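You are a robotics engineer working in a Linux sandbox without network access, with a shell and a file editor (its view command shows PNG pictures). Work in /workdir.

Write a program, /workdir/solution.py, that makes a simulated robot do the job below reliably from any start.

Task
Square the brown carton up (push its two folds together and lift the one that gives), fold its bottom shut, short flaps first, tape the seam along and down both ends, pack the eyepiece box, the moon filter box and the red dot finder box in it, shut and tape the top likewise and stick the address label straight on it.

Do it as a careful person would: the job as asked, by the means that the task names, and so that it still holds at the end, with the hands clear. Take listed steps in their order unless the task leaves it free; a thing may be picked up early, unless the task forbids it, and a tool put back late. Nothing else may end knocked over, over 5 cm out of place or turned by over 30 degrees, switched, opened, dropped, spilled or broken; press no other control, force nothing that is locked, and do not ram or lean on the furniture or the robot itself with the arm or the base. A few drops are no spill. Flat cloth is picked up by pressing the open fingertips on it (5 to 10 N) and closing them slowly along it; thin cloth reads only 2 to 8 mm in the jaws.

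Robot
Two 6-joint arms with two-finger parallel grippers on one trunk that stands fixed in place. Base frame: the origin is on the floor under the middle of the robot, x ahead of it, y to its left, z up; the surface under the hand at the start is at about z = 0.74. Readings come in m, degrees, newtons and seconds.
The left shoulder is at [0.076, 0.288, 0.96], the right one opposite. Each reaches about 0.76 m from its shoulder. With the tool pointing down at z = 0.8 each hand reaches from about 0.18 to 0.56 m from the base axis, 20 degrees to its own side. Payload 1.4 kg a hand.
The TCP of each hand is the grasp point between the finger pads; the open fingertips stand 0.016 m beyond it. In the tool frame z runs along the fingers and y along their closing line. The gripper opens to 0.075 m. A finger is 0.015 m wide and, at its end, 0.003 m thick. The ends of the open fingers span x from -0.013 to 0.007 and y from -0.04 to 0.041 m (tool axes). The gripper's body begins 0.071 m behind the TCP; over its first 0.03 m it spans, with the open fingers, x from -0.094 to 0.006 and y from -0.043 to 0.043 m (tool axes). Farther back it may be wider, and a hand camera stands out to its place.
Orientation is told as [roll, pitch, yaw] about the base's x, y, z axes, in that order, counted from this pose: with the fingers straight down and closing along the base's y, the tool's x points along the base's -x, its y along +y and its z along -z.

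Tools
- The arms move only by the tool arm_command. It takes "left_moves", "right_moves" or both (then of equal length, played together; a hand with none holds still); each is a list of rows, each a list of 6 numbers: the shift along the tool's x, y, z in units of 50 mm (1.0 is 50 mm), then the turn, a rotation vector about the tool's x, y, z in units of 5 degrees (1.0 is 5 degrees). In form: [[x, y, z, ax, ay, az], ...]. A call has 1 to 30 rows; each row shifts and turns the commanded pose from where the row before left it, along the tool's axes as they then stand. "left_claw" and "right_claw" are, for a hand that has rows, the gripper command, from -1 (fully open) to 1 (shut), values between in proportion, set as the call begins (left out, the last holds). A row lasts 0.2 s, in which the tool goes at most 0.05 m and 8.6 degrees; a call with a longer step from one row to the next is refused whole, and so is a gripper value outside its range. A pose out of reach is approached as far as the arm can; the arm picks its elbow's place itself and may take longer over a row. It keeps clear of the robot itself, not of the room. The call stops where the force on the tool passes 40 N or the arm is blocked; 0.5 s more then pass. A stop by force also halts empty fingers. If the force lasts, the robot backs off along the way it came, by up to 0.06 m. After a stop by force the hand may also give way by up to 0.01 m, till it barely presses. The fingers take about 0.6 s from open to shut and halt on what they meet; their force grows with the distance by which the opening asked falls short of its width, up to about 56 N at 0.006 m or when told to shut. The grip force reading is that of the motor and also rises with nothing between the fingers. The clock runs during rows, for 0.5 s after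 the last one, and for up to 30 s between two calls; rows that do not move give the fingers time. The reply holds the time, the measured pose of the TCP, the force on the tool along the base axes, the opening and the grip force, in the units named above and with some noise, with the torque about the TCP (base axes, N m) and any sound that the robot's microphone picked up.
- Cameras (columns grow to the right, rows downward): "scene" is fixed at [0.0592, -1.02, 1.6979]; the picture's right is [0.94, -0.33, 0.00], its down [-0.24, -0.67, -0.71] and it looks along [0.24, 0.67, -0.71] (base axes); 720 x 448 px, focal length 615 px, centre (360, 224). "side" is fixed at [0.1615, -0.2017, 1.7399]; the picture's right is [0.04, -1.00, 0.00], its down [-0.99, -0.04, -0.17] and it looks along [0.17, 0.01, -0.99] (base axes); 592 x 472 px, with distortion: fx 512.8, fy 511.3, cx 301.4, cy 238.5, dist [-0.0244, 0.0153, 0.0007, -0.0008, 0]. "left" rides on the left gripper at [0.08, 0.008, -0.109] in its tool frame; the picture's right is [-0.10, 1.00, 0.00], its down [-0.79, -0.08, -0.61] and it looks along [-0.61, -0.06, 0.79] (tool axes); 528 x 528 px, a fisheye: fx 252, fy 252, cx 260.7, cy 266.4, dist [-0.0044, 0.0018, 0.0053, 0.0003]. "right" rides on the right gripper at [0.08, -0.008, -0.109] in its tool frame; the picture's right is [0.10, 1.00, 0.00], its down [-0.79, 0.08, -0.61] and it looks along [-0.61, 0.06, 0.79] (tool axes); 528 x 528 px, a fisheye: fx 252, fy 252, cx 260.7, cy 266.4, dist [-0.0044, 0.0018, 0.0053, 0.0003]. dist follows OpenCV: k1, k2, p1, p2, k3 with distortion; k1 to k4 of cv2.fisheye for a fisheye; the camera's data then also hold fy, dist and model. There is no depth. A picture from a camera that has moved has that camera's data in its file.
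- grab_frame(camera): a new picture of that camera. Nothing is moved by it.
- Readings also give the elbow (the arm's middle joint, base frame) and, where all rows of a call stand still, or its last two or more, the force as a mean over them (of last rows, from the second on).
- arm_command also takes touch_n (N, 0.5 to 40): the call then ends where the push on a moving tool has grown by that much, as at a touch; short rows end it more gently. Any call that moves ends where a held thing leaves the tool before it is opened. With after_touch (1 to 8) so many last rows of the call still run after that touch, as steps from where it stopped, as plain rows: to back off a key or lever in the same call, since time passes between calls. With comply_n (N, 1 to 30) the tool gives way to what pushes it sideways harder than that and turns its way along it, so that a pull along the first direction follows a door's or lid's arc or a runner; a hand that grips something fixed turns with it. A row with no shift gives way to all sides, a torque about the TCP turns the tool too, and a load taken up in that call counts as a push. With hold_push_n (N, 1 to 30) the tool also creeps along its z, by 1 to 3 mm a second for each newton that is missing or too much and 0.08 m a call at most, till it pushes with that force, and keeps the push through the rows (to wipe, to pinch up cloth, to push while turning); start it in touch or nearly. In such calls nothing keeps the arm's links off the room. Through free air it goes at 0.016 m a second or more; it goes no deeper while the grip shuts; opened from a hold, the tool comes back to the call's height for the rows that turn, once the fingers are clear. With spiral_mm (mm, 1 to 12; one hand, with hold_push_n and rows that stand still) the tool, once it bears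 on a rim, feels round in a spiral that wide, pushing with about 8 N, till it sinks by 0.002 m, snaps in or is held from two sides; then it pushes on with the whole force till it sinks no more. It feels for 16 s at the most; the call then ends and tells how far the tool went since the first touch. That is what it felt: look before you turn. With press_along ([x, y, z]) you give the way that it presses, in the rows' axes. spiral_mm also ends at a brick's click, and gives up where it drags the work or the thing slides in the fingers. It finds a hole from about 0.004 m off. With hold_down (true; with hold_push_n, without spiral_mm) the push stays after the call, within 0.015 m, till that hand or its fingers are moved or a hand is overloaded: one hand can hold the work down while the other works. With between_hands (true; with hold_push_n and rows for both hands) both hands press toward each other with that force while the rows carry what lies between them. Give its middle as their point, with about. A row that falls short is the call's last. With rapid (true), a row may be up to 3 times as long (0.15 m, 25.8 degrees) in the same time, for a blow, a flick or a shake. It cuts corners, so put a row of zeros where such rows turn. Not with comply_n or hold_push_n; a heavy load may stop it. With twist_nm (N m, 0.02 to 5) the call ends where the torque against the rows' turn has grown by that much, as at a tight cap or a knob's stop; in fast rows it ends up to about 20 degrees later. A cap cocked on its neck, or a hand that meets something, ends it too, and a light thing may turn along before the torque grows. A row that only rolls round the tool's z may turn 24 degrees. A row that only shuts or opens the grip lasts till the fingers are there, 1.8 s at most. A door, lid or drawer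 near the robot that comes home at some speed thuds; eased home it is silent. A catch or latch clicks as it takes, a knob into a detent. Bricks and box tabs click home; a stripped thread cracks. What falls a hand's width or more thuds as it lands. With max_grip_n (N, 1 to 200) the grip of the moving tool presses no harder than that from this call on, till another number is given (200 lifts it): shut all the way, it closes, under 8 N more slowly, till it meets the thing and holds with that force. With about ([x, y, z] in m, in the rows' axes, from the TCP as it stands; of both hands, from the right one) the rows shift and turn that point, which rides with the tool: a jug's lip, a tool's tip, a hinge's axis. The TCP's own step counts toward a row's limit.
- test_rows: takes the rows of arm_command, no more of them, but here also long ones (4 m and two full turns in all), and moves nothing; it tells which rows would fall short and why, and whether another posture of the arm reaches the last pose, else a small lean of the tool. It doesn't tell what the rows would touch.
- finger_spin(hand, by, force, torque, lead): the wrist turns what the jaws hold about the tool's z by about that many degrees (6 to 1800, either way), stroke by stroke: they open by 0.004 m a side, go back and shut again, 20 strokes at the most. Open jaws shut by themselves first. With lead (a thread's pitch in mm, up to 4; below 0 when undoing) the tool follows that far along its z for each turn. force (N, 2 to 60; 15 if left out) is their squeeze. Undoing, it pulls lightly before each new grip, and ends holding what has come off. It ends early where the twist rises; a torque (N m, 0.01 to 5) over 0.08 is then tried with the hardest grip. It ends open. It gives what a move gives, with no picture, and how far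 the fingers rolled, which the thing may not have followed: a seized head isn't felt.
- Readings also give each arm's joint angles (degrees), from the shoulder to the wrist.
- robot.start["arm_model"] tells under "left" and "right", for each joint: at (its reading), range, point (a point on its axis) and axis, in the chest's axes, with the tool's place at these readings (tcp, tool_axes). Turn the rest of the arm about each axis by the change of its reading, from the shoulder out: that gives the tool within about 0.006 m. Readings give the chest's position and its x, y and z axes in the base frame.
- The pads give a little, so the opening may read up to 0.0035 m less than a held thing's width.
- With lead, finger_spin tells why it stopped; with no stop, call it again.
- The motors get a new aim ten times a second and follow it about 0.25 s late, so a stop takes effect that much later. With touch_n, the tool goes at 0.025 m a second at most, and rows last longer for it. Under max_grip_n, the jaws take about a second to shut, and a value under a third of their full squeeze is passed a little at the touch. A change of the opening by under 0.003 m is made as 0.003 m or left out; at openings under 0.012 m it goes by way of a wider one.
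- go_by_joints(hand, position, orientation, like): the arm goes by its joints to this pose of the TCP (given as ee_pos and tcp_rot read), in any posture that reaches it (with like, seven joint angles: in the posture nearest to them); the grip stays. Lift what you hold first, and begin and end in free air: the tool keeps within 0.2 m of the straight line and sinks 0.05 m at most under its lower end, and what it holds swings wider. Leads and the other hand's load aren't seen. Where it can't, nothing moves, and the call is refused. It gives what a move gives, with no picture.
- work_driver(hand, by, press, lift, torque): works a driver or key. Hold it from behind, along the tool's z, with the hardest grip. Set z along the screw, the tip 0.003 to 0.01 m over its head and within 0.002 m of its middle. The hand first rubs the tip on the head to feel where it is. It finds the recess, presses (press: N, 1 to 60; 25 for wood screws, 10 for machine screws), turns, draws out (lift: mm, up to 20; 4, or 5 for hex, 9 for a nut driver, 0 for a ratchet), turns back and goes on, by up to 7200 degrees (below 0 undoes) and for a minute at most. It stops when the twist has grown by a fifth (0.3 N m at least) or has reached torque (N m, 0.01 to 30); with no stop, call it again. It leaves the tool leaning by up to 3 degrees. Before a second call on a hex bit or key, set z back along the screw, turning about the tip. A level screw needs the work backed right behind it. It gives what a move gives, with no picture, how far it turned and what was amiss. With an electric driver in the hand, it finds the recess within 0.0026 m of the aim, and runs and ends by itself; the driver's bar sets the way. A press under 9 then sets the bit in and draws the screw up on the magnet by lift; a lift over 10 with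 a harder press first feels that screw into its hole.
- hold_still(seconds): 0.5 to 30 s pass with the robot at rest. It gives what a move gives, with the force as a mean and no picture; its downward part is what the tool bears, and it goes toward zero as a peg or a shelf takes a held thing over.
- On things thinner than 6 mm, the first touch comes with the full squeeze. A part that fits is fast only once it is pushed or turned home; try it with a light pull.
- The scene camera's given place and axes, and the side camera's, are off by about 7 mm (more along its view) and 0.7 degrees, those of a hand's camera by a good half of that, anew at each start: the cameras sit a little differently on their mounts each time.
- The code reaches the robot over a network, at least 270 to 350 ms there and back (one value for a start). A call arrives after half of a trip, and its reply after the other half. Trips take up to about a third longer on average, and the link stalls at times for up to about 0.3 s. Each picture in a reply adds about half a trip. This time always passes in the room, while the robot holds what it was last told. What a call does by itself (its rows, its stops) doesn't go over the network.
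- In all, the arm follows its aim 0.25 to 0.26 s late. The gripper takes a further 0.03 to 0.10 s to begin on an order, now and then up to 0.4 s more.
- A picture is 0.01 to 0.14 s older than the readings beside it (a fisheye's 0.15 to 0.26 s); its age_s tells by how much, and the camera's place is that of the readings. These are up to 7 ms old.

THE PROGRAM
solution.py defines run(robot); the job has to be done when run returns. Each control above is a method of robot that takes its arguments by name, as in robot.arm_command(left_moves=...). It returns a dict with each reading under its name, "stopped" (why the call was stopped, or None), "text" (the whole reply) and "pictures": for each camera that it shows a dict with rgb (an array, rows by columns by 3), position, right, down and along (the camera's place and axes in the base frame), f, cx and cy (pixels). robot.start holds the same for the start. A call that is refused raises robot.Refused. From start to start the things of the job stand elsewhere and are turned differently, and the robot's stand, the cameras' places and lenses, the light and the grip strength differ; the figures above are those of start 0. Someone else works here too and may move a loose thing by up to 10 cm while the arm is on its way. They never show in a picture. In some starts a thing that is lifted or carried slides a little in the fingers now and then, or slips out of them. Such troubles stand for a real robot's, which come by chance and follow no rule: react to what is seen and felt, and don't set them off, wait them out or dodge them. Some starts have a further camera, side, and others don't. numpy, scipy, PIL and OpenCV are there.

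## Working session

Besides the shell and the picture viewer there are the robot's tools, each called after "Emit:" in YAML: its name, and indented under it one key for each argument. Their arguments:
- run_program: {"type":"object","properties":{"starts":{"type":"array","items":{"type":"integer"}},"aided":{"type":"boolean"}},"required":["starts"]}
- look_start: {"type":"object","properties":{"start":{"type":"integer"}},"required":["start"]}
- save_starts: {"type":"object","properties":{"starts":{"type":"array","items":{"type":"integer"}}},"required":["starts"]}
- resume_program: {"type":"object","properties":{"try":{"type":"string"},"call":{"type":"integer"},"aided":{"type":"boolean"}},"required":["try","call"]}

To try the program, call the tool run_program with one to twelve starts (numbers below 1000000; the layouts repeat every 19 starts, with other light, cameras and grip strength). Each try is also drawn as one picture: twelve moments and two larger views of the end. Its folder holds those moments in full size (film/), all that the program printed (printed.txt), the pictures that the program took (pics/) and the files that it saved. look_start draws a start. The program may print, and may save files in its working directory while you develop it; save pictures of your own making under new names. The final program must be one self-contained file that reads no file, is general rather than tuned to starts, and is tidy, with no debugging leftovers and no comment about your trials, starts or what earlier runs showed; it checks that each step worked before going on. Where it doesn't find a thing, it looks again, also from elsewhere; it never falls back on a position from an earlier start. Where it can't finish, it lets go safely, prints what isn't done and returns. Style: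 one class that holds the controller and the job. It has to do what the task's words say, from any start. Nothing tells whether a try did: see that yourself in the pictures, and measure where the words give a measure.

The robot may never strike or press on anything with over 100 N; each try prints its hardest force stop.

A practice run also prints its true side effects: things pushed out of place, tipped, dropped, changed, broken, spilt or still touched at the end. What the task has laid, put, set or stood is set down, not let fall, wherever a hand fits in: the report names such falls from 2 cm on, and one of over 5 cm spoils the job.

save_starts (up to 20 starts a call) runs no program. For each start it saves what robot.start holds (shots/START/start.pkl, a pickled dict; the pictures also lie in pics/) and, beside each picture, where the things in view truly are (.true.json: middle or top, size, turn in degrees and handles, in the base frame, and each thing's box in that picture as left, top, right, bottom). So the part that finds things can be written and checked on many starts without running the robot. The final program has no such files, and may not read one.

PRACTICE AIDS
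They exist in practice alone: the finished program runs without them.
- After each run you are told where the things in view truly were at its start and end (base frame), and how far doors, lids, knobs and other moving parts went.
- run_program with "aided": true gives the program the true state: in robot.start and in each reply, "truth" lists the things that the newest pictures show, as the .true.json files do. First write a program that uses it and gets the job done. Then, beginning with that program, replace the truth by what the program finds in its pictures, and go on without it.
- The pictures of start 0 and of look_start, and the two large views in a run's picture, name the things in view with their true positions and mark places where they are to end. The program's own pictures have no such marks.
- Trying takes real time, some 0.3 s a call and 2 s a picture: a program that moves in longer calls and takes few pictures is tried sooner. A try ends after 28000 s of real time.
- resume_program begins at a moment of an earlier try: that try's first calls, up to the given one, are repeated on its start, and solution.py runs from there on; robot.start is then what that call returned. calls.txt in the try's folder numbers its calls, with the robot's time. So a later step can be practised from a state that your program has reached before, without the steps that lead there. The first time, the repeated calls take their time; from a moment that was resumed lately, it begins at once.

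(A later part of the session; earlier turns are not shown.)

Emit:
run_program:
  starts: [8,7,1,2,0,12]
  aided: true

```text
start 8: the program ran to its end; ended at 1208 s after 627 calls; force stops 0; side effects: moon filter box was let fall 2 cm into its place; picture: runs/074_start8/film.png
truly, at the start (base frame, m): brown carton middle [0.44, -0.17, 0.742], turned -90.0 degrees; eyepiece box middle [0.428, 0.209, 0.771], turned -180.0 degrees; brown carton inside top [0.395, -0.17, 0.818], turned -90.0 degrees; moon filter box middle [0.358, 0.209, 0.761], turned -180.0 degrees; red dot finder box middle [0.288, 0.209, 0.769], turned -180.0 degrees; address label middle [0.564, 0.11, 0.815], turned -90.0 degrees; goods board middle [0.358, 0.209, 0.744], turned -180.0 degrees; brown carton left bottom flap middle [0.355, -0.14, 0.748], turned to 0.0 degrees (shut 90.0, open 0.0); brown carton front bottom flap middle [0.351, -0.17, 0.742], turned to 0.0 degrees (shut 90.0, open 0.0); brown carton left wall middle [0.44, -0.14, 0.748], turned to 2.0 degrees (shut 90.0, open 0.0); brown carton back bottom flap middle [0.351, -0.32, 0.751], turned to 0.0 degrees (shut 90.0, open 0.0); label feeder middle [0.59, 0.11, 0.777], turned -90.0 degrees; brown carton left top flap middle [0.525, -0.14, 0.748], turned to 0.0 degrees (shut 90.0, open 0.0); brown carton right bottom flap middle [0.355, -0.35, 0.744], turned to -0.0 degrees (shut 90.0, open 0.0); brown carton back wall middle [0.44, -0.32, 0.751], turned to 178.0 degrees (shut 90.0, open 0.0); brown carton front top flap middle [0.529, -0.17, 0.742], turned to 0.0 degrees (shut 90.0, open 0.0)
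truly, at the end (base frame, m): brown carton middle [0.468, -0.023, 0.792], turned -45.0 degrees; eyepiece box middle [0.434, -0.059, 0.765], turned 134.0 degrees; brown carton inside top [0.414, -0.077, 0.748], turned -45.0 degrees; moon filter box middle [0.493, -0.087, 0.76], turned 46.0 degrees; red dot finder box middle [0.432, -0.068, 0.807], turned 135.0 degrees; address label middle [0.433, -0.061, 0.845], turned -134.0 degrees; goods board middle [0.358, 0.209, 0.744], turned -180.0 degrees; red tape gun middle [0.445, -0.492, 0.769], turned 0.0 degrees; brown carton left top flap middle [0.368, -0.03, 0.839], turned to 89.9 degrees (shut 90.0, open 0.0); brown carton left wall middle [0.34, -0.004, 0.792], turned to 88.0 degrees (shut 90.0, open 0.0); brown carton back top flap middle [0.391, -0.108, 0.843], turned to 90.1 degrees (shut 90.0, open 0.0); brown carton back wall middle [0.364, -0.136, 0.792], turned to 92.0 degrees (shut 90.0, open 0.0); brown carton right top flap middle [0.464, -0.128, 0.839], turned to 89.9 degrees (shut 90.0, open 0.0); brown carton front top flap middle [0.442, -0.05, 0.843], turned to 90.2 degrees (shut 90.0, open 0.0); brown carton right wall middle [0.492, -0.154, 0.792], turned to 88.0 degrees (shut 90.0, open 0.0); label feeder middle [0.59, 0.11, 0.777], turned -90.0 degrees
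truly, parts that move: brown carton left bottom flap turns from 90 (shut) to 0 (open) degrees: 0 at the start, 0 to 138.6 on the way, 89.7 at the end; brown carton front bottom flap turns from 90 (shut) to 0 (open) degrees: 0 at the start, -2.7 to 90.4 on the way, 90 at the end; brown carton left wall turns from 90 (shut) to 0 (open) degrees: 2 at the start, 2 to 135 on the way, 88 at the end; brown carton back bottom flap turns from 90 (shut) to 0 (open) degrees: 0 at the start, -6.1 to 90.3 on the way, 90 at the end; brown carton left top flap turns from 90 (shut) to 0 (open) degrees: 0 at the start, 0 to 144.5 on the way, 89.9 at the end; brown carton right bottom flap turns from 90 (shut) to 0 (open) degrees: -0 at the start, -0 to 159.7 on the way, 89.7 at the end; brown carton back wall turns from 90 (shut) to 0 (open) degrees: 178 at the start, 45 to 178 on the way, 92 at the end; brown carton front top flap turns from 90 (shut) to 0 (open) degrees: 0 at the start, -1.5 to 90.3 on the way, 90.2 at the end
Trying to tape the top: the tape does not run all the way.
   at 495
  label sc0.91 skew 0.4 at 0,-25,53 true skew 1.0 z845,846
stage 18 calls 627 cpu 219 wall 1587

start 7: the program ran to its end; ended at 1108 s after 607 calls; force stops 0; side effects: none; picture: runs/074_start7/film.png
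truly, at the start (base frame, m): brown carton middle [0.497, -0.099, 0.742], turned -75.0 degrees; eyepiece box middle [0.462, 0.297, 0.771], turned -101.0 degrees; brown carton inside top [0.454, -0.111, 0.818], turned -75.0 degrees; moon filter box middle [0.449, 0.228, 0.761], turned -101.0 degrees; red dot finder box middle [0.436, 0.159, 0.769], turned -101.0 degrees; address label middle [0.611, 0.138, 0.815], turned -60.0 degrees; brown carton left bottom flap middle [0.407, -0.092, 0.748], turned to 0.0 degrees (shut 90.0, open 0.0); brown carton front bottom flap middle [0.411, -0.122, 0.742], turned to 0.0 degrees (shut 90.0, open 0.0); brown carton left wall middle [0.489, -0.07, 0.748], turned to 2.0 degrees (shut 90.0, open 0.0); goods board middle [0.449, 0.228, 0.744], turned -101.0 degrees; brown carton back bottom flap middle [0.449, -0.267, 0.751], turned to 0.0 degrees (shut 90.0, open 0.0); brown carton right bottom flap middle [0.461, -0.295, 0.744], turned to -0.0 degrees (shut 90.0, open 0.0); brown carton back wall middle [0.535, -0.244, 0.751], turned to 178.0 degrees (shut 90.0, open 0.0); brown carton left top flap middle [0.571, -0.048, 0.748], turned to 0.0 degrees (shut 90.0, open 0.0); brown carton front top flap middle [0.583, -0.076, 0.742], turned to 0.0 degrees (shut 90.0, open 0.0); brown carton right wall middle [0.543, -0.273, 0.744], turned to 2.0 degrees (shut 90.0, open 0.0)
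truly, at the end (base frame, m): brown carton middle [0.518, 0.035, 0.792], turned -26.0 degrees; eyepiece box middle [0.471, -0.049, 0.766], turned -27.0 degrees; brown carton inside top [0.485, -0.034, 0.748], turned -26.0 degrees; moon filter box middle [0.514, -0.093, 0.76], turned -26.0 degrees; red dot finder box middle [0.436, 0.159, 0.769], turned -101.0 degrees; address label middle [0.611, 0.138, 0.815], turned -60.0 degrees; brown carton front top flap middle [0.518, 0.035, 0.881], turned to -0.3 degrees (shut 90.0, open 0.0); brown carton back top flap middle [0.45, -0.098, 0.881], turned to 6.2 degrees (shut 90.0, open 0.0); brown carton left top flap middle [0.388, 0.013, 0.877], turned to 1.1 degrees (shut 90.0, open 0.0); brown carton right top flap middle [0.579, -0.08, 0.877], turned to 0.1 degrees (shut 90.0, open 0.0); brown carton back wall middle [0.448, -0.102, 0.792], turned to 88.9 degrees (shut 90.0, open 0.0); brown carton left wall middle [0.387, 0.013, 0.792], turned to 91.1 degrees (shut 90.0, open 0.0); brown carton right wall middle [0.579, -0.08, 0.792], turned to 91.1 degrees (shut 90.0, open 0.0); brown carton back bottom flap middle [0.465, -0.067, 0.742], turned to 90.1 degrees (shut 90.0, open 0.0); red tape gun middle [0.481, -0.503, 0.769], turned 56.0 degrees; brown carton front bottom flap middle [0.501, 0.001, 0.742], turned to 90.2 degrees (shut 90.0, open 0.0)
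truly, parts that move: brown carton left bottom flap turns from 90 (shut) to 0 (open) degrees: 0 at the start, -0.1 to 153.3 on the way, 90.2 at the end; brown carton front bottom flap turns from 90 (shut) to 0 (open) degrees: 0 at the start, -2.4 to 90.4 on the way, 90.2 at the end; brown carton left wall turns from 90 (shut) to 0 (open) degrees: 2 at the start, 2 to 135 on the way, 91.1 at the end; brown carton back bottom flap turns from 90 (shut) to 0 (open) degrees: 0 at the start, -5.8 to 90.4 on the way, 90.1 at the end; brown carton right bottom flap turns from 90 (shut) to 0 (open) degrees: -0 at the start, -0 to 144.9 on the way, 89.9 at the end; brown carton back wall turns from 90 (shut) to 0 (open) degrees: 178 at the start, 45 to 178 on the way, 88.9 at the end; brown carton left top flap turns from 90 (shut) to 0 (open) degrees: 0 at the start, 0 to 1.2 on the way, 1.1 at the end; brown carton front top flap turns from 90 (shut) to 0 (open) degrees: 0 at the start, -3 to 2.7 on the way, -0.3 at the end
Trying to fold the short bottom flaps: no free way was found for the hands.
   at 107
Trying to tape the bottom: the tape did not get onto the top.
   at 217
Trying to tape the bottom: the tape does not run all the way.
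   at 310
Trying to tape the bottom: the tape does not run all the way.
   at 385
Trying to pack the moon filter box: the moon filter box does not show in the carton.
   at 542
Trying to pack the moon filter box: the moon filter box was lost from sight.
   at 558
Trying to pack the moon filter box: the moon filter box was lost from sight.
   at 574
Trying to pack the moon filter box: the moon filter box was lost from sight.
   at 590
Trying to pack the moon filter box: the moon filter box was lost from sight.
   at 606
UNFINISHED 9 pack the moon filter box
stage 8 calls 607 cpu 177 wall 1349

start 1: the program ran to its end; ended at 1937 s after 956 calls; force stops 0; side effects: none; picture: runs/074_start1/film.png
truly, at the start (base frame, m): brown carton middle [0.409, -0.209, 0.742], turned -77.0 degrees; eyepiece box middle [0.487, 0.023, 0.771], turned 121.0 degrees; brown carton inside top [0.366, -0.219, 0.818], turned -77.0 degrees; moon filter box middle [0.451, 0.083, 0.761], turned 121.0 degrees; red dot finder box middle [0.415, 0.143, 0.769], turned 121.0 degrees; address label middle [0.626, 0.132, 0.815], turned -101.0 degrees; brown carton left bottom flap middle [0.32, -0.199, 0.748], turned to 0.0 degrees (shut 90.0, open 0.0); brown carton left wall middle [0.403, -0.18, 0.748], turned to 2.0 degrees (shut 90.0, open 0.0); brown carton front bottom flap middle [0.323, -0.229, 0.742], turned to 0.0 degrees (shut 90.0, open 0.0); brown carton left top flap middle [0.485, -0.161, 0.748], turned to 0.0 degrees (shut 90.0, open 0.0); brown carton front top flap middle [0.496, -0.19, 0.742], turned to 0.0 degrees (shut 90.0, open 0.0); brown carton back bottom flap middle [0.356, -0.375, 0.751], turned to 0.0 degrees (shut 90.0, open 0.0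); goods board middle [0.451, 0.083, 0.744], turned 121.0 degrees; brown carton back wall middle [0.443, -0.356, 0.751], turned to 178.0 degrees (shut 90.0, open 0.0); brown carton right bottom flap middle [0.366, -0.404, 0.744], turned to -0.0 degrees (shut 90.0, open 0.0); brown carton right wall middle [0.449, -0.385, 0.744], turned to 2.0 degrees (shut 90.0, open 0.0)
truly, at the end (base frame, m): brown carton middle [0.553, -0.148, 0.793], turned -67.0 degrees; eyepiece box middle [0.466, -0.182, 0.766], turned -67.0 degrees; brown carton inside top [0.483, -0.178, 0.748], turned -67.0 degrees; moon filter box middle [0.468, -0.25, 0.76], turned 112.0 degrees; red dot finder box middle [0.475, -0.188, 0.808], turned 110.0 degrees; address label middle [0.626, 0.132, 0.815], turned -101.0 degrees; brown carton left top flap middle [0.442, -0.083, 0.878], turned to 0.0 degrees (shut 90.0, open 0.0); brown carton back top flap middle [0.414, -0.214, 0.881], turned to 1.1 degrees (shut 90.0, open 0.0); brown carton left wall middle [0.442, -0.082, 0.793], turned to 87.4 degrees (shut 90.0, open 0.0); brown carton front top flap middle [0.553, -0.148, 0.882], turned to -0.9 degrees (shut 90.0, open 0.0); brown carton right top flap middle [0.525, -0.28, 0.878], turned to 0.0 degrees (shut 90.0, open 0.0); goods board middle [0.452, 0.083, 0.744], turned 121.0 degrees; brown carton left bottom flap middle [0.459, -0.117, 0.746], turned to 89.7 degrees (shut 90.0, open 0.0); brown carton back wall middle [0.414, -0.214, 0.792], turned to 92.6 degrees (shut 90.0, open 0.0); brown carton front bottom flap middle [0.518, -0.163, 0.742], turned to 89.7 degrees (shut 90.0, open 0.0); brown carton right wall middle [0.525, -0.28, 0.793], turned to 87.4 degrees (shut 90.0, open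 0.0)
truly, parts that move: brown carton left bottom flap turns from 90 (shut) to 0 (open) degrees: 0 at the start, -0.4 to 152.1 on the way, 89.7 at the end; brown carton left wall turns from 90 (shut) to 0 (open) degrees: 2 at the start, 2 to 135 on the way, 87.4 at the end; brown carton front bottom flap turns from 90 (shut) to 0 (open) degrees: 0 at the start, -3.6 to 90.4 on the way, 89.7 at the end; brown carton left top flap turns from 90 (shut) to 0 (open) degrees: 0 at the start, 0 to 0 on the way, 0 at the end; brown carton front top flap turns from 90 (shut) to 0 (open) degrees: 0 at the start, -3.4 to 3 on the way, -0.9 at the end; brown carton back bottom flap turns from 90 (shut) to 0 (open) degrees: 0 at the start, -6.7 to 90.3 on the way, 89.7 at the end; brown carton back wall turns from 90 (shut) to 0 (open) degrees: 178 at the start, 45 to 178 on the way, 92.6 at the end; brown carton right bottom flap turns from 90 (shut) to 0 (open) degrees: -0 at the start, -0 to 148.4 on the way, 89.7 at the end
Trying to fold the long bottom flaps: a flap sprang back.
   at 134
Trying to fold the long bottom flaps: a flap sprang back.
   at 156
Trying to fold the long bottom flaps: a flap sprang back.
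   at 185
Trying to tape the bottom: the tape did not get onto the top.
   at 281
Trying to tape the bottom: the carton could not be brought to where it can be taped.
   at 367
Trying to tape the bottom: the tape does not run all the way.
   at 438
Trying to bring it to where it can be taped: the carton could not be brought to where it can be taped.
   at 709
Trying to bring it to where it can be taped: the carton could not be brought to where it can be taped.
   at 773
Trying to bring it to where it can be taped: the carton could not be brought to where it can be taped.
   at 833
Trying to bring it to where it can be taped: the carton could not be brought to where it can be taped.
   at 892
Trying to bring it to where it can be taped: the carton could not be brought to where it can be taped.
   at 955
UNFINISHED 11 bring it to where it can be taped
stage 10 calls 956 cpu 466 wall 2202

start 2: the program ran to its end; ended at 1100 s after 567 calls; force stops 0; side effects: moon filter box was let fall 3 cm into its place; picture: runs/074_start2/film.png
truly, at the start (base frame, m): brown carton middle [0.363, -0.044, 0.742], turned -88.0 degrees; eyepiece box middle [0.427, 0.162, 0.771], turned 168.0 degrees; brown carton inside top [0.318, -0.045, 0.818], turned -88.0 degrees; moon filter box middle [0.358, 0.176, 0.761], turned 168.0 degrees; red dot finder box middle [0.29, 0.19, 0.769], turned 168.0 degrees; address label middle [0.543, 0.246, 0.815], turned -101.0 degrees; brown carton left wall middle [0.362, -0.014, 0.748], turned to 2.0 degrees (shut 90.0, open 0.0); brown carton left bottom flap middle [0.277, -0.016, 0.748], turned to 0.0 degrees (shut 90.0, open 0.0); brown carton front bottom flap middle [0.274, -0.047, 0.742], turned to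 0.0 degrees (shut 90.0, open 0.0); goods board middle [0.358, 0.176, 0.744], turned 168.0 degrees; brown carton back wall middle [0.367, -0.194, 0.751], turned to 178.0 degrees (shut 90.0, open 0.0); brown carton back bottom flap middle [0.278, -0.196, 0.751], turned to 0.0 degrees (shut 90.0, open 0.0); brown carton left top flap middle [0.447, -0.011, 0.748], turned to 0.0 degrees (shut 90.0, open 0.0); brown carton front top flap middle [0.452, -0.041, 0.742], turned to 0.0 degrees (shut 90.0, open 0.0); brown carton right wall middle [0.368, -0.224, 0.744], turned to 2.0 degrees (shut 90.0, open 0.0); brown carton right bottom flap middle [0.283, -0.226, 0.744], turned to -0.0 degrees (shut 90.0, open 0.0)
truly, at the end (base frame, m): brown carton middle [0.434, -0.055, 0.792], turned -63.0 degrees; eyepiece box middle [0.391, -0.072, 0.765], turned 116.0 degrees; moon filter box middle [0.435, -0.117, 0.76], turned 118.0 degrees; red dot finder box middle [0.385, -0.081, 0.807], turned 120.0 degrees; address label middle [0.387, -0.075, 0.845], turned -153.0 degrees; red tape gun middle [0.389, -0.433, 0.769], turned -7.0 degrees; goods board middle [0.359, 0.176, 0.744], turned 168.0 degrees; brown carton right top flap middle [0.398, -0.153, 0.839], turned to 90.0 degrees (shut 90.0, open 0.0); brown carton right wall middle [0.416, -0.187, 0.792], turned to 88.9 degrees (shut 90.0, open 0.0); brown carton left top flap middle [0.335, -0.031, 0.839], turned to 90.0 degrees (shut 90.0, open 0.0); brown carton left wall middle [0.317, 0.003, 0.792], turned to 88.9 degrees (shut 90.0, open 0.0); label feeder middle [0.568, 0.241, 0.777], turned -101.0 degrees; brown carton back top flap middle [0.333, -0.111, 0.843], turned to 90.2 degrees (shut 90.0, open 0.0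); brown carton back wall middle [0.299, -0.129, 0.792], turned to 91.1 degrees (shut 90.0, open 0.0); brown carton front top flap middle [0.4, -0.073, 0.843], turned to 90.3 degrees (shut 90.0, open 0.0); brown carton left bottom flap middle [0.335, -0.031, 0.748], turned to 93.4 degrees (shut 90.0, open 0.0)
truly, parts that move: brown carton left wall turns from 90 (shut) to 0 (open) degrees: 2 at the start, 2 to 135 on the way, 88.9 at the end; brown carton left bottom flap turns from 90 (shut) to 0 (open) degrees: 0 at the start, -0.1 to 160.9 on the way, 93.4 at the end; brown carton front bottom flap turns from 90 (shut) to 0 (open) degrees: 0 at the start, -2.2 to 90.6 on the way, 90 at the end; brown carton back wall turns from 90 (shut) to 0 (open) degrees: 178 at the start, 45 to 178 on the way, 91.1 at the end; brown carton back bottom flap turns from 90 (shut) to 0 (open) degrees: 0 at the start, -5 to 90.4 on the way, 90 at the end; brown carton left top flap turns from 90 (shut) to 0 (open) degrees: 0 at the start, 0 to 147.4 on the way, 90 at the end; brown carton front top flap turns from 90 (shut) to 0 (open) degrees: 0 at the start, -1.8 to 90.3 on the way, 90.3 at the end; brown carton right wall turns from 90 (shut) to 0 (open) degrees: 2 at the start, 2 to 135 on the way, 88.9 at the end
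  label sc0.90 skew 0.2 at 6,-27,53 true skew 0.0 z845,845
stage 18 calls 567 cpu 194 wall 1418

start 0: the program ran to its end; ended at 1144 s after 579 calls; force stops 0; side effects: none; picture: runs/074_start0/film.png
truly, at the start (base frame, m): brown carton middle [0.328, -0.199, 0.742], turned -67.0 degrees; eyepiece box middle [0.395, 0.116, 0.771], turned -128.0 degrees; brown carton inside top [0.287, -0.217, 0.818], turned -67.0 degrees; moon filter box middle [0.352, 0.061, 0.761], turned -128.0 degrees; red dot finder box middle [0.309, 0.006, 0.769], turned -128.0 degrees; address label middle [0.515, 0.108, 0.815], turned -92.0 degrees; goods board middle [0.352, 0.061, 0.744], turned -128.0 degrees; brown carton left wall middle [0.316, -0.172, 0.748], turned to 2.0 degrees (shut 90.0, open 0.0); brown carton left bottom flap middle [0.238, -0.206, 0.748], turned to 0.0 degrees (shut 90.0, open 0.0); brown carton front bottom flap middle [0.246, -0.235, 0.742], turned to 0.0 degrees (shut 90.0, open 0.0); brown carton back wall middle [0.388, -0.337, 0.751], turned to 178.0 degrees (shut 90.0, open 0.0); brown carton back bottom flap middle [0.306, -0.372, 0.751], turned to 0.0 degrees (shut 90.0, open 0.0); brown carton left top flap middle [0.394, -0.138, 0.748], turned to 0.0 degrees (shut 90.0, open 0.0); brown carton front top flap middle [0.409, -0.164, 0.742], turned to 0.0 degrees (shut 90.0, open 0.0); brown carton right bottom flap middle [0.322, -0.398, 0.744], turned to -0.0 degrees (shut 90.0, open 0.0); brown carton back top flap middle [0.469, -0.302, 0.751], turned to 0.0 degrees (shut 90.0, open 0.0)
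truly, at the end (base frame, m): brown carton middle [0.484, -0.101, 0.792], turned -58.0 degrees; eyepiece box middle [0.441, -0.125, 0.765], turned 121.0 degrees; brown carton inside top [0.419, -0.141, 0.748], turned -58.0 degrees; moon filter box middle [0.492, -0.167, 0.76], turned 124.0 degrees; red dot finder box middle [0.436, -0.135, 0.807], turned 124.0 degrees; address label middle [0.401, -0.15, 0.845], turned -150.0 degrees; red tape gun middle [0.394, -0.503, 0.769], turned -4.0 degrees; brown carton right top flap middle [0.456, -0.203, 0.839], turned to 90.0 degrees (shut 90.0, open 0.0); brown carton back top flap middle [0.39, -0.167, 0.843], turned to 90.3 degrees (shut 90.0, open 0.0); brown carton back wall middle [0.357, -0.187, 0.792], turned to 92.6 degrees (shut 90.0, open 0.0); brown carton right wall middle [0.477, -0.235, 0.792], turned to 87.4 degrees (shut 90.0, open 0.0); goods board middle [0.353, 0.066, 0.744], turned -128.0 degrees; brown carton front top flap middle [0.452, -0.121, 0.843], turned to 90.3 degrees (shut 90.0, open 0.0); label feeder middle [0.541, 0.107, 0.777], turned -92.0 degrees; brown carton left top flap middle [0.386, -0.085, 0.839], turned to 90.0 degrees (shut 90.0, open 0.0); brown carton back bottom flap middle [0.39, -0.167, 0.742], turned to 90.0 degrees (shut 90.0, open 0.0)
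truly, parts that move: brown carton left wall turns from 90 (shut) to 0 (open) degrees: 2 at the start, 2 to 135 on the way, 87.4 at the end; brown carton left bottom flap turns from 90 (shut) to 0 (open) degrees: 0 at the start, 0 to 150.8 on the way, 89.7 at the end; brown carton front bottom flap turns from 90 (shut) to 0 (open) degrees: 0 at the start, -2.6 to 90.3 on the way, 90 at the end; brown carton back wall turns from 90 (shut) to 0 (open) degrees: 178 at the start, 45 to 178 on the way, 92.6 at the end; brown carton back bottom flap turns from 90 (shut) to 0 (open) degrees: 0 at the start, -5.9 to 90.3 on the way, 90 at the end; brown carton left top flap turns from 90 (shut) to 0 (open) degrees: 0 at the start, 0 to 148.1 on the way, 90 at the end; brown carton front top flap turns from 90 (shut) to 0 (open) degrees: 0 at the start, -2.3 to 90.3 on the way, 90.3 at the end; brown carton right bottom flap turns from 90 (shut) to 0 (open) degrees: -0 at the start, -0 to 147.4 on the way, 89.7 at the end
  label sc0.92 skew -1.5 at 6,19,53 true skew -2.0 z844,845
stage 18 calls 579 cpu 162 wall 1412

start 12: the program ran to its end; ended at 1105 s after 558 calls; force stops 0; side effects: none; picture: runs/074_start12/film.png
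truly, at the start (base frame, m): brown carton middle [0.366, -0.108, 0.742], turned -74.0 degrees; eyepiece box middle [0.433, 0.285, 0.771], turned -84.0 degrees; brown carton inside top [0.323, -0.12, 0.818], turned -74.0 degrees; moon filter box middle [0.441, 0.215, 0.761], turned -84.0 degrees; red dot finder box middle [0.449, 0.145, 0.769], turned -84.0 degrees; address label middle [0.587, 0.248, 0.815], turned -96.0 degrees; brown carton left bottom flap middle [0.276, -0.101, 0.748], turned to 0.0 degrees (shut 90.0, open 0.0); brown carton front bottom flap middle [0.28, -0.131, 0.742], turned to 0.0 degrees (shut 90.0, open 0.0); brown carton left wall middle [0.358, -0.079, 0.748], turned to 2.0 degrees (shut 90.0, open 0.0); brown carton left top flap middle [0.44, -0.056, 0.748], turned to 0.0 degrees (shut 90.0, open 0.0); brown carton back bottom flap middle [0.321, -0.276, 0.751], turned to 0.0 degrees (shut 90.0, open 0.0); brown carton front top flap middle [0.451, -0.084, 0.742], turned to 0.0 degrees (shut 90.0, open 0.0); brown carton back wall middle [0.406, -0.252, 0.751], turned to 178.0 degrees (shut 90.0, open 0.0); brown carton right bottom flap middle [0.332, -0.304, 0.744], turned to -0.0 degrees (shut 90.0, open 0.0); brown carton right wall middle [0.414, -0.281, 0.744], turned to 2.0 degrees (shut 90.0, open 0.0); brown carton back top flap middle [0.492, -0.228, 0.751], turned to 0.0 degrees (shut 90.0, open 0.0)
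truly, at the end (base frame, m): brown carton middle [0.446, -0.04, 0.792], turned -52.0 degrees; eyepiece box middle [0.404, -0.07, 0.765], turned 127.0 degrees; brown carton inside top [0.385, -0.087, 0.748], turned -52.0 degrees; moon filter box middle [0.459, -0.102, 0.76], turned 129.0 degrees; red dot finder box middle [0.4, -0.081, 0.807], turned 127.0 degrees; address label middle [0.403, -0.065, 0.845], turned -142.0 degrees; red tape gun middle [0.45, -0.402, 0.769], turned -1.0 degrees; goods board middle [0.441, 0.215, 0.744], turned -84.0 degrees; brown carton right top flap middle [0.428, -0.143, 0.839], turned to 90.8 degrees (shut 90.0, open 0.0); brown carton back top flap middle [0.356, -0.113, 0.843], turned to 90.1 degrees (shut 90.0, open 0.0); brown carton left top flap middle [0.344, -0.034, 0.836], turned to 94.9 degrees (shut 90.0, open 0.0); brown carton left wall middle [0.32, -0.004, 0.792], turned to 89.1 degrees (shut 90.0, open 0.0); brown carton right wall middle [0.451, -0.173, 0.792], turned to 89.1 degrees (shut 90.0, open 0.0); brown carton back wall middle [0.326, -0.136, 0.792], turned to 90.9 degrees (shut 90.0, open 0.0); brown carton front top flap middle [0.416, -0.064, 0.843], turned to 90.4 degrees (shut 90.0, open 0.0); label feeder middle [0.613, 0.245, 0.777], turned -96.0 degrees
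truly, parts that move: brown carton left bottom flap turns from 90 (shut) to 0 (open) degrees: 0 at the start, 0 to 148.4 on the way, 89.7 at the end; brown carton front bottom flap turns from 90 (shut) to 0 (open) degrees: 0 at the start, -2.7 to 90.3 on the way, 90 at the end; brown carton left wall turns from 90 (shut) to 0 (open) degrees: 2 at the start, 2 to 135 on the way, 89.1 at the end; brown carton left top flap turns from 90 (shut) to 0 (open) degrees: 0 at the start, 0 to 156.9 on the way, 94.9 at the end; brown carton back bottom flap turns from 90 (shut) to 0 (open) degrees: 0 at the start, -6 to 90.3 on the way, 90 at the end; brown carton front top flap turns from 90 (shut) to 0 (open) degrees: 0 at the start, -2.7 to 90.4 on the way, 90.4 at the end; brown carton back wall turns from 90 (shut) to 0 (open) degrees: 178 at the start, 45 to 178 on the way, 90.9 at the end; brown carton right bottom flap turns from 90 (shut) to 0 (open) degrees: -0 at the start, -0 to 145.6 on the way, 89.7 at the end
  label sc0.92 skew 0.1 at 9,-28,53 true skew 0.0 z845,845
stage 18 calls 558 cpu 167 wall 1370
```

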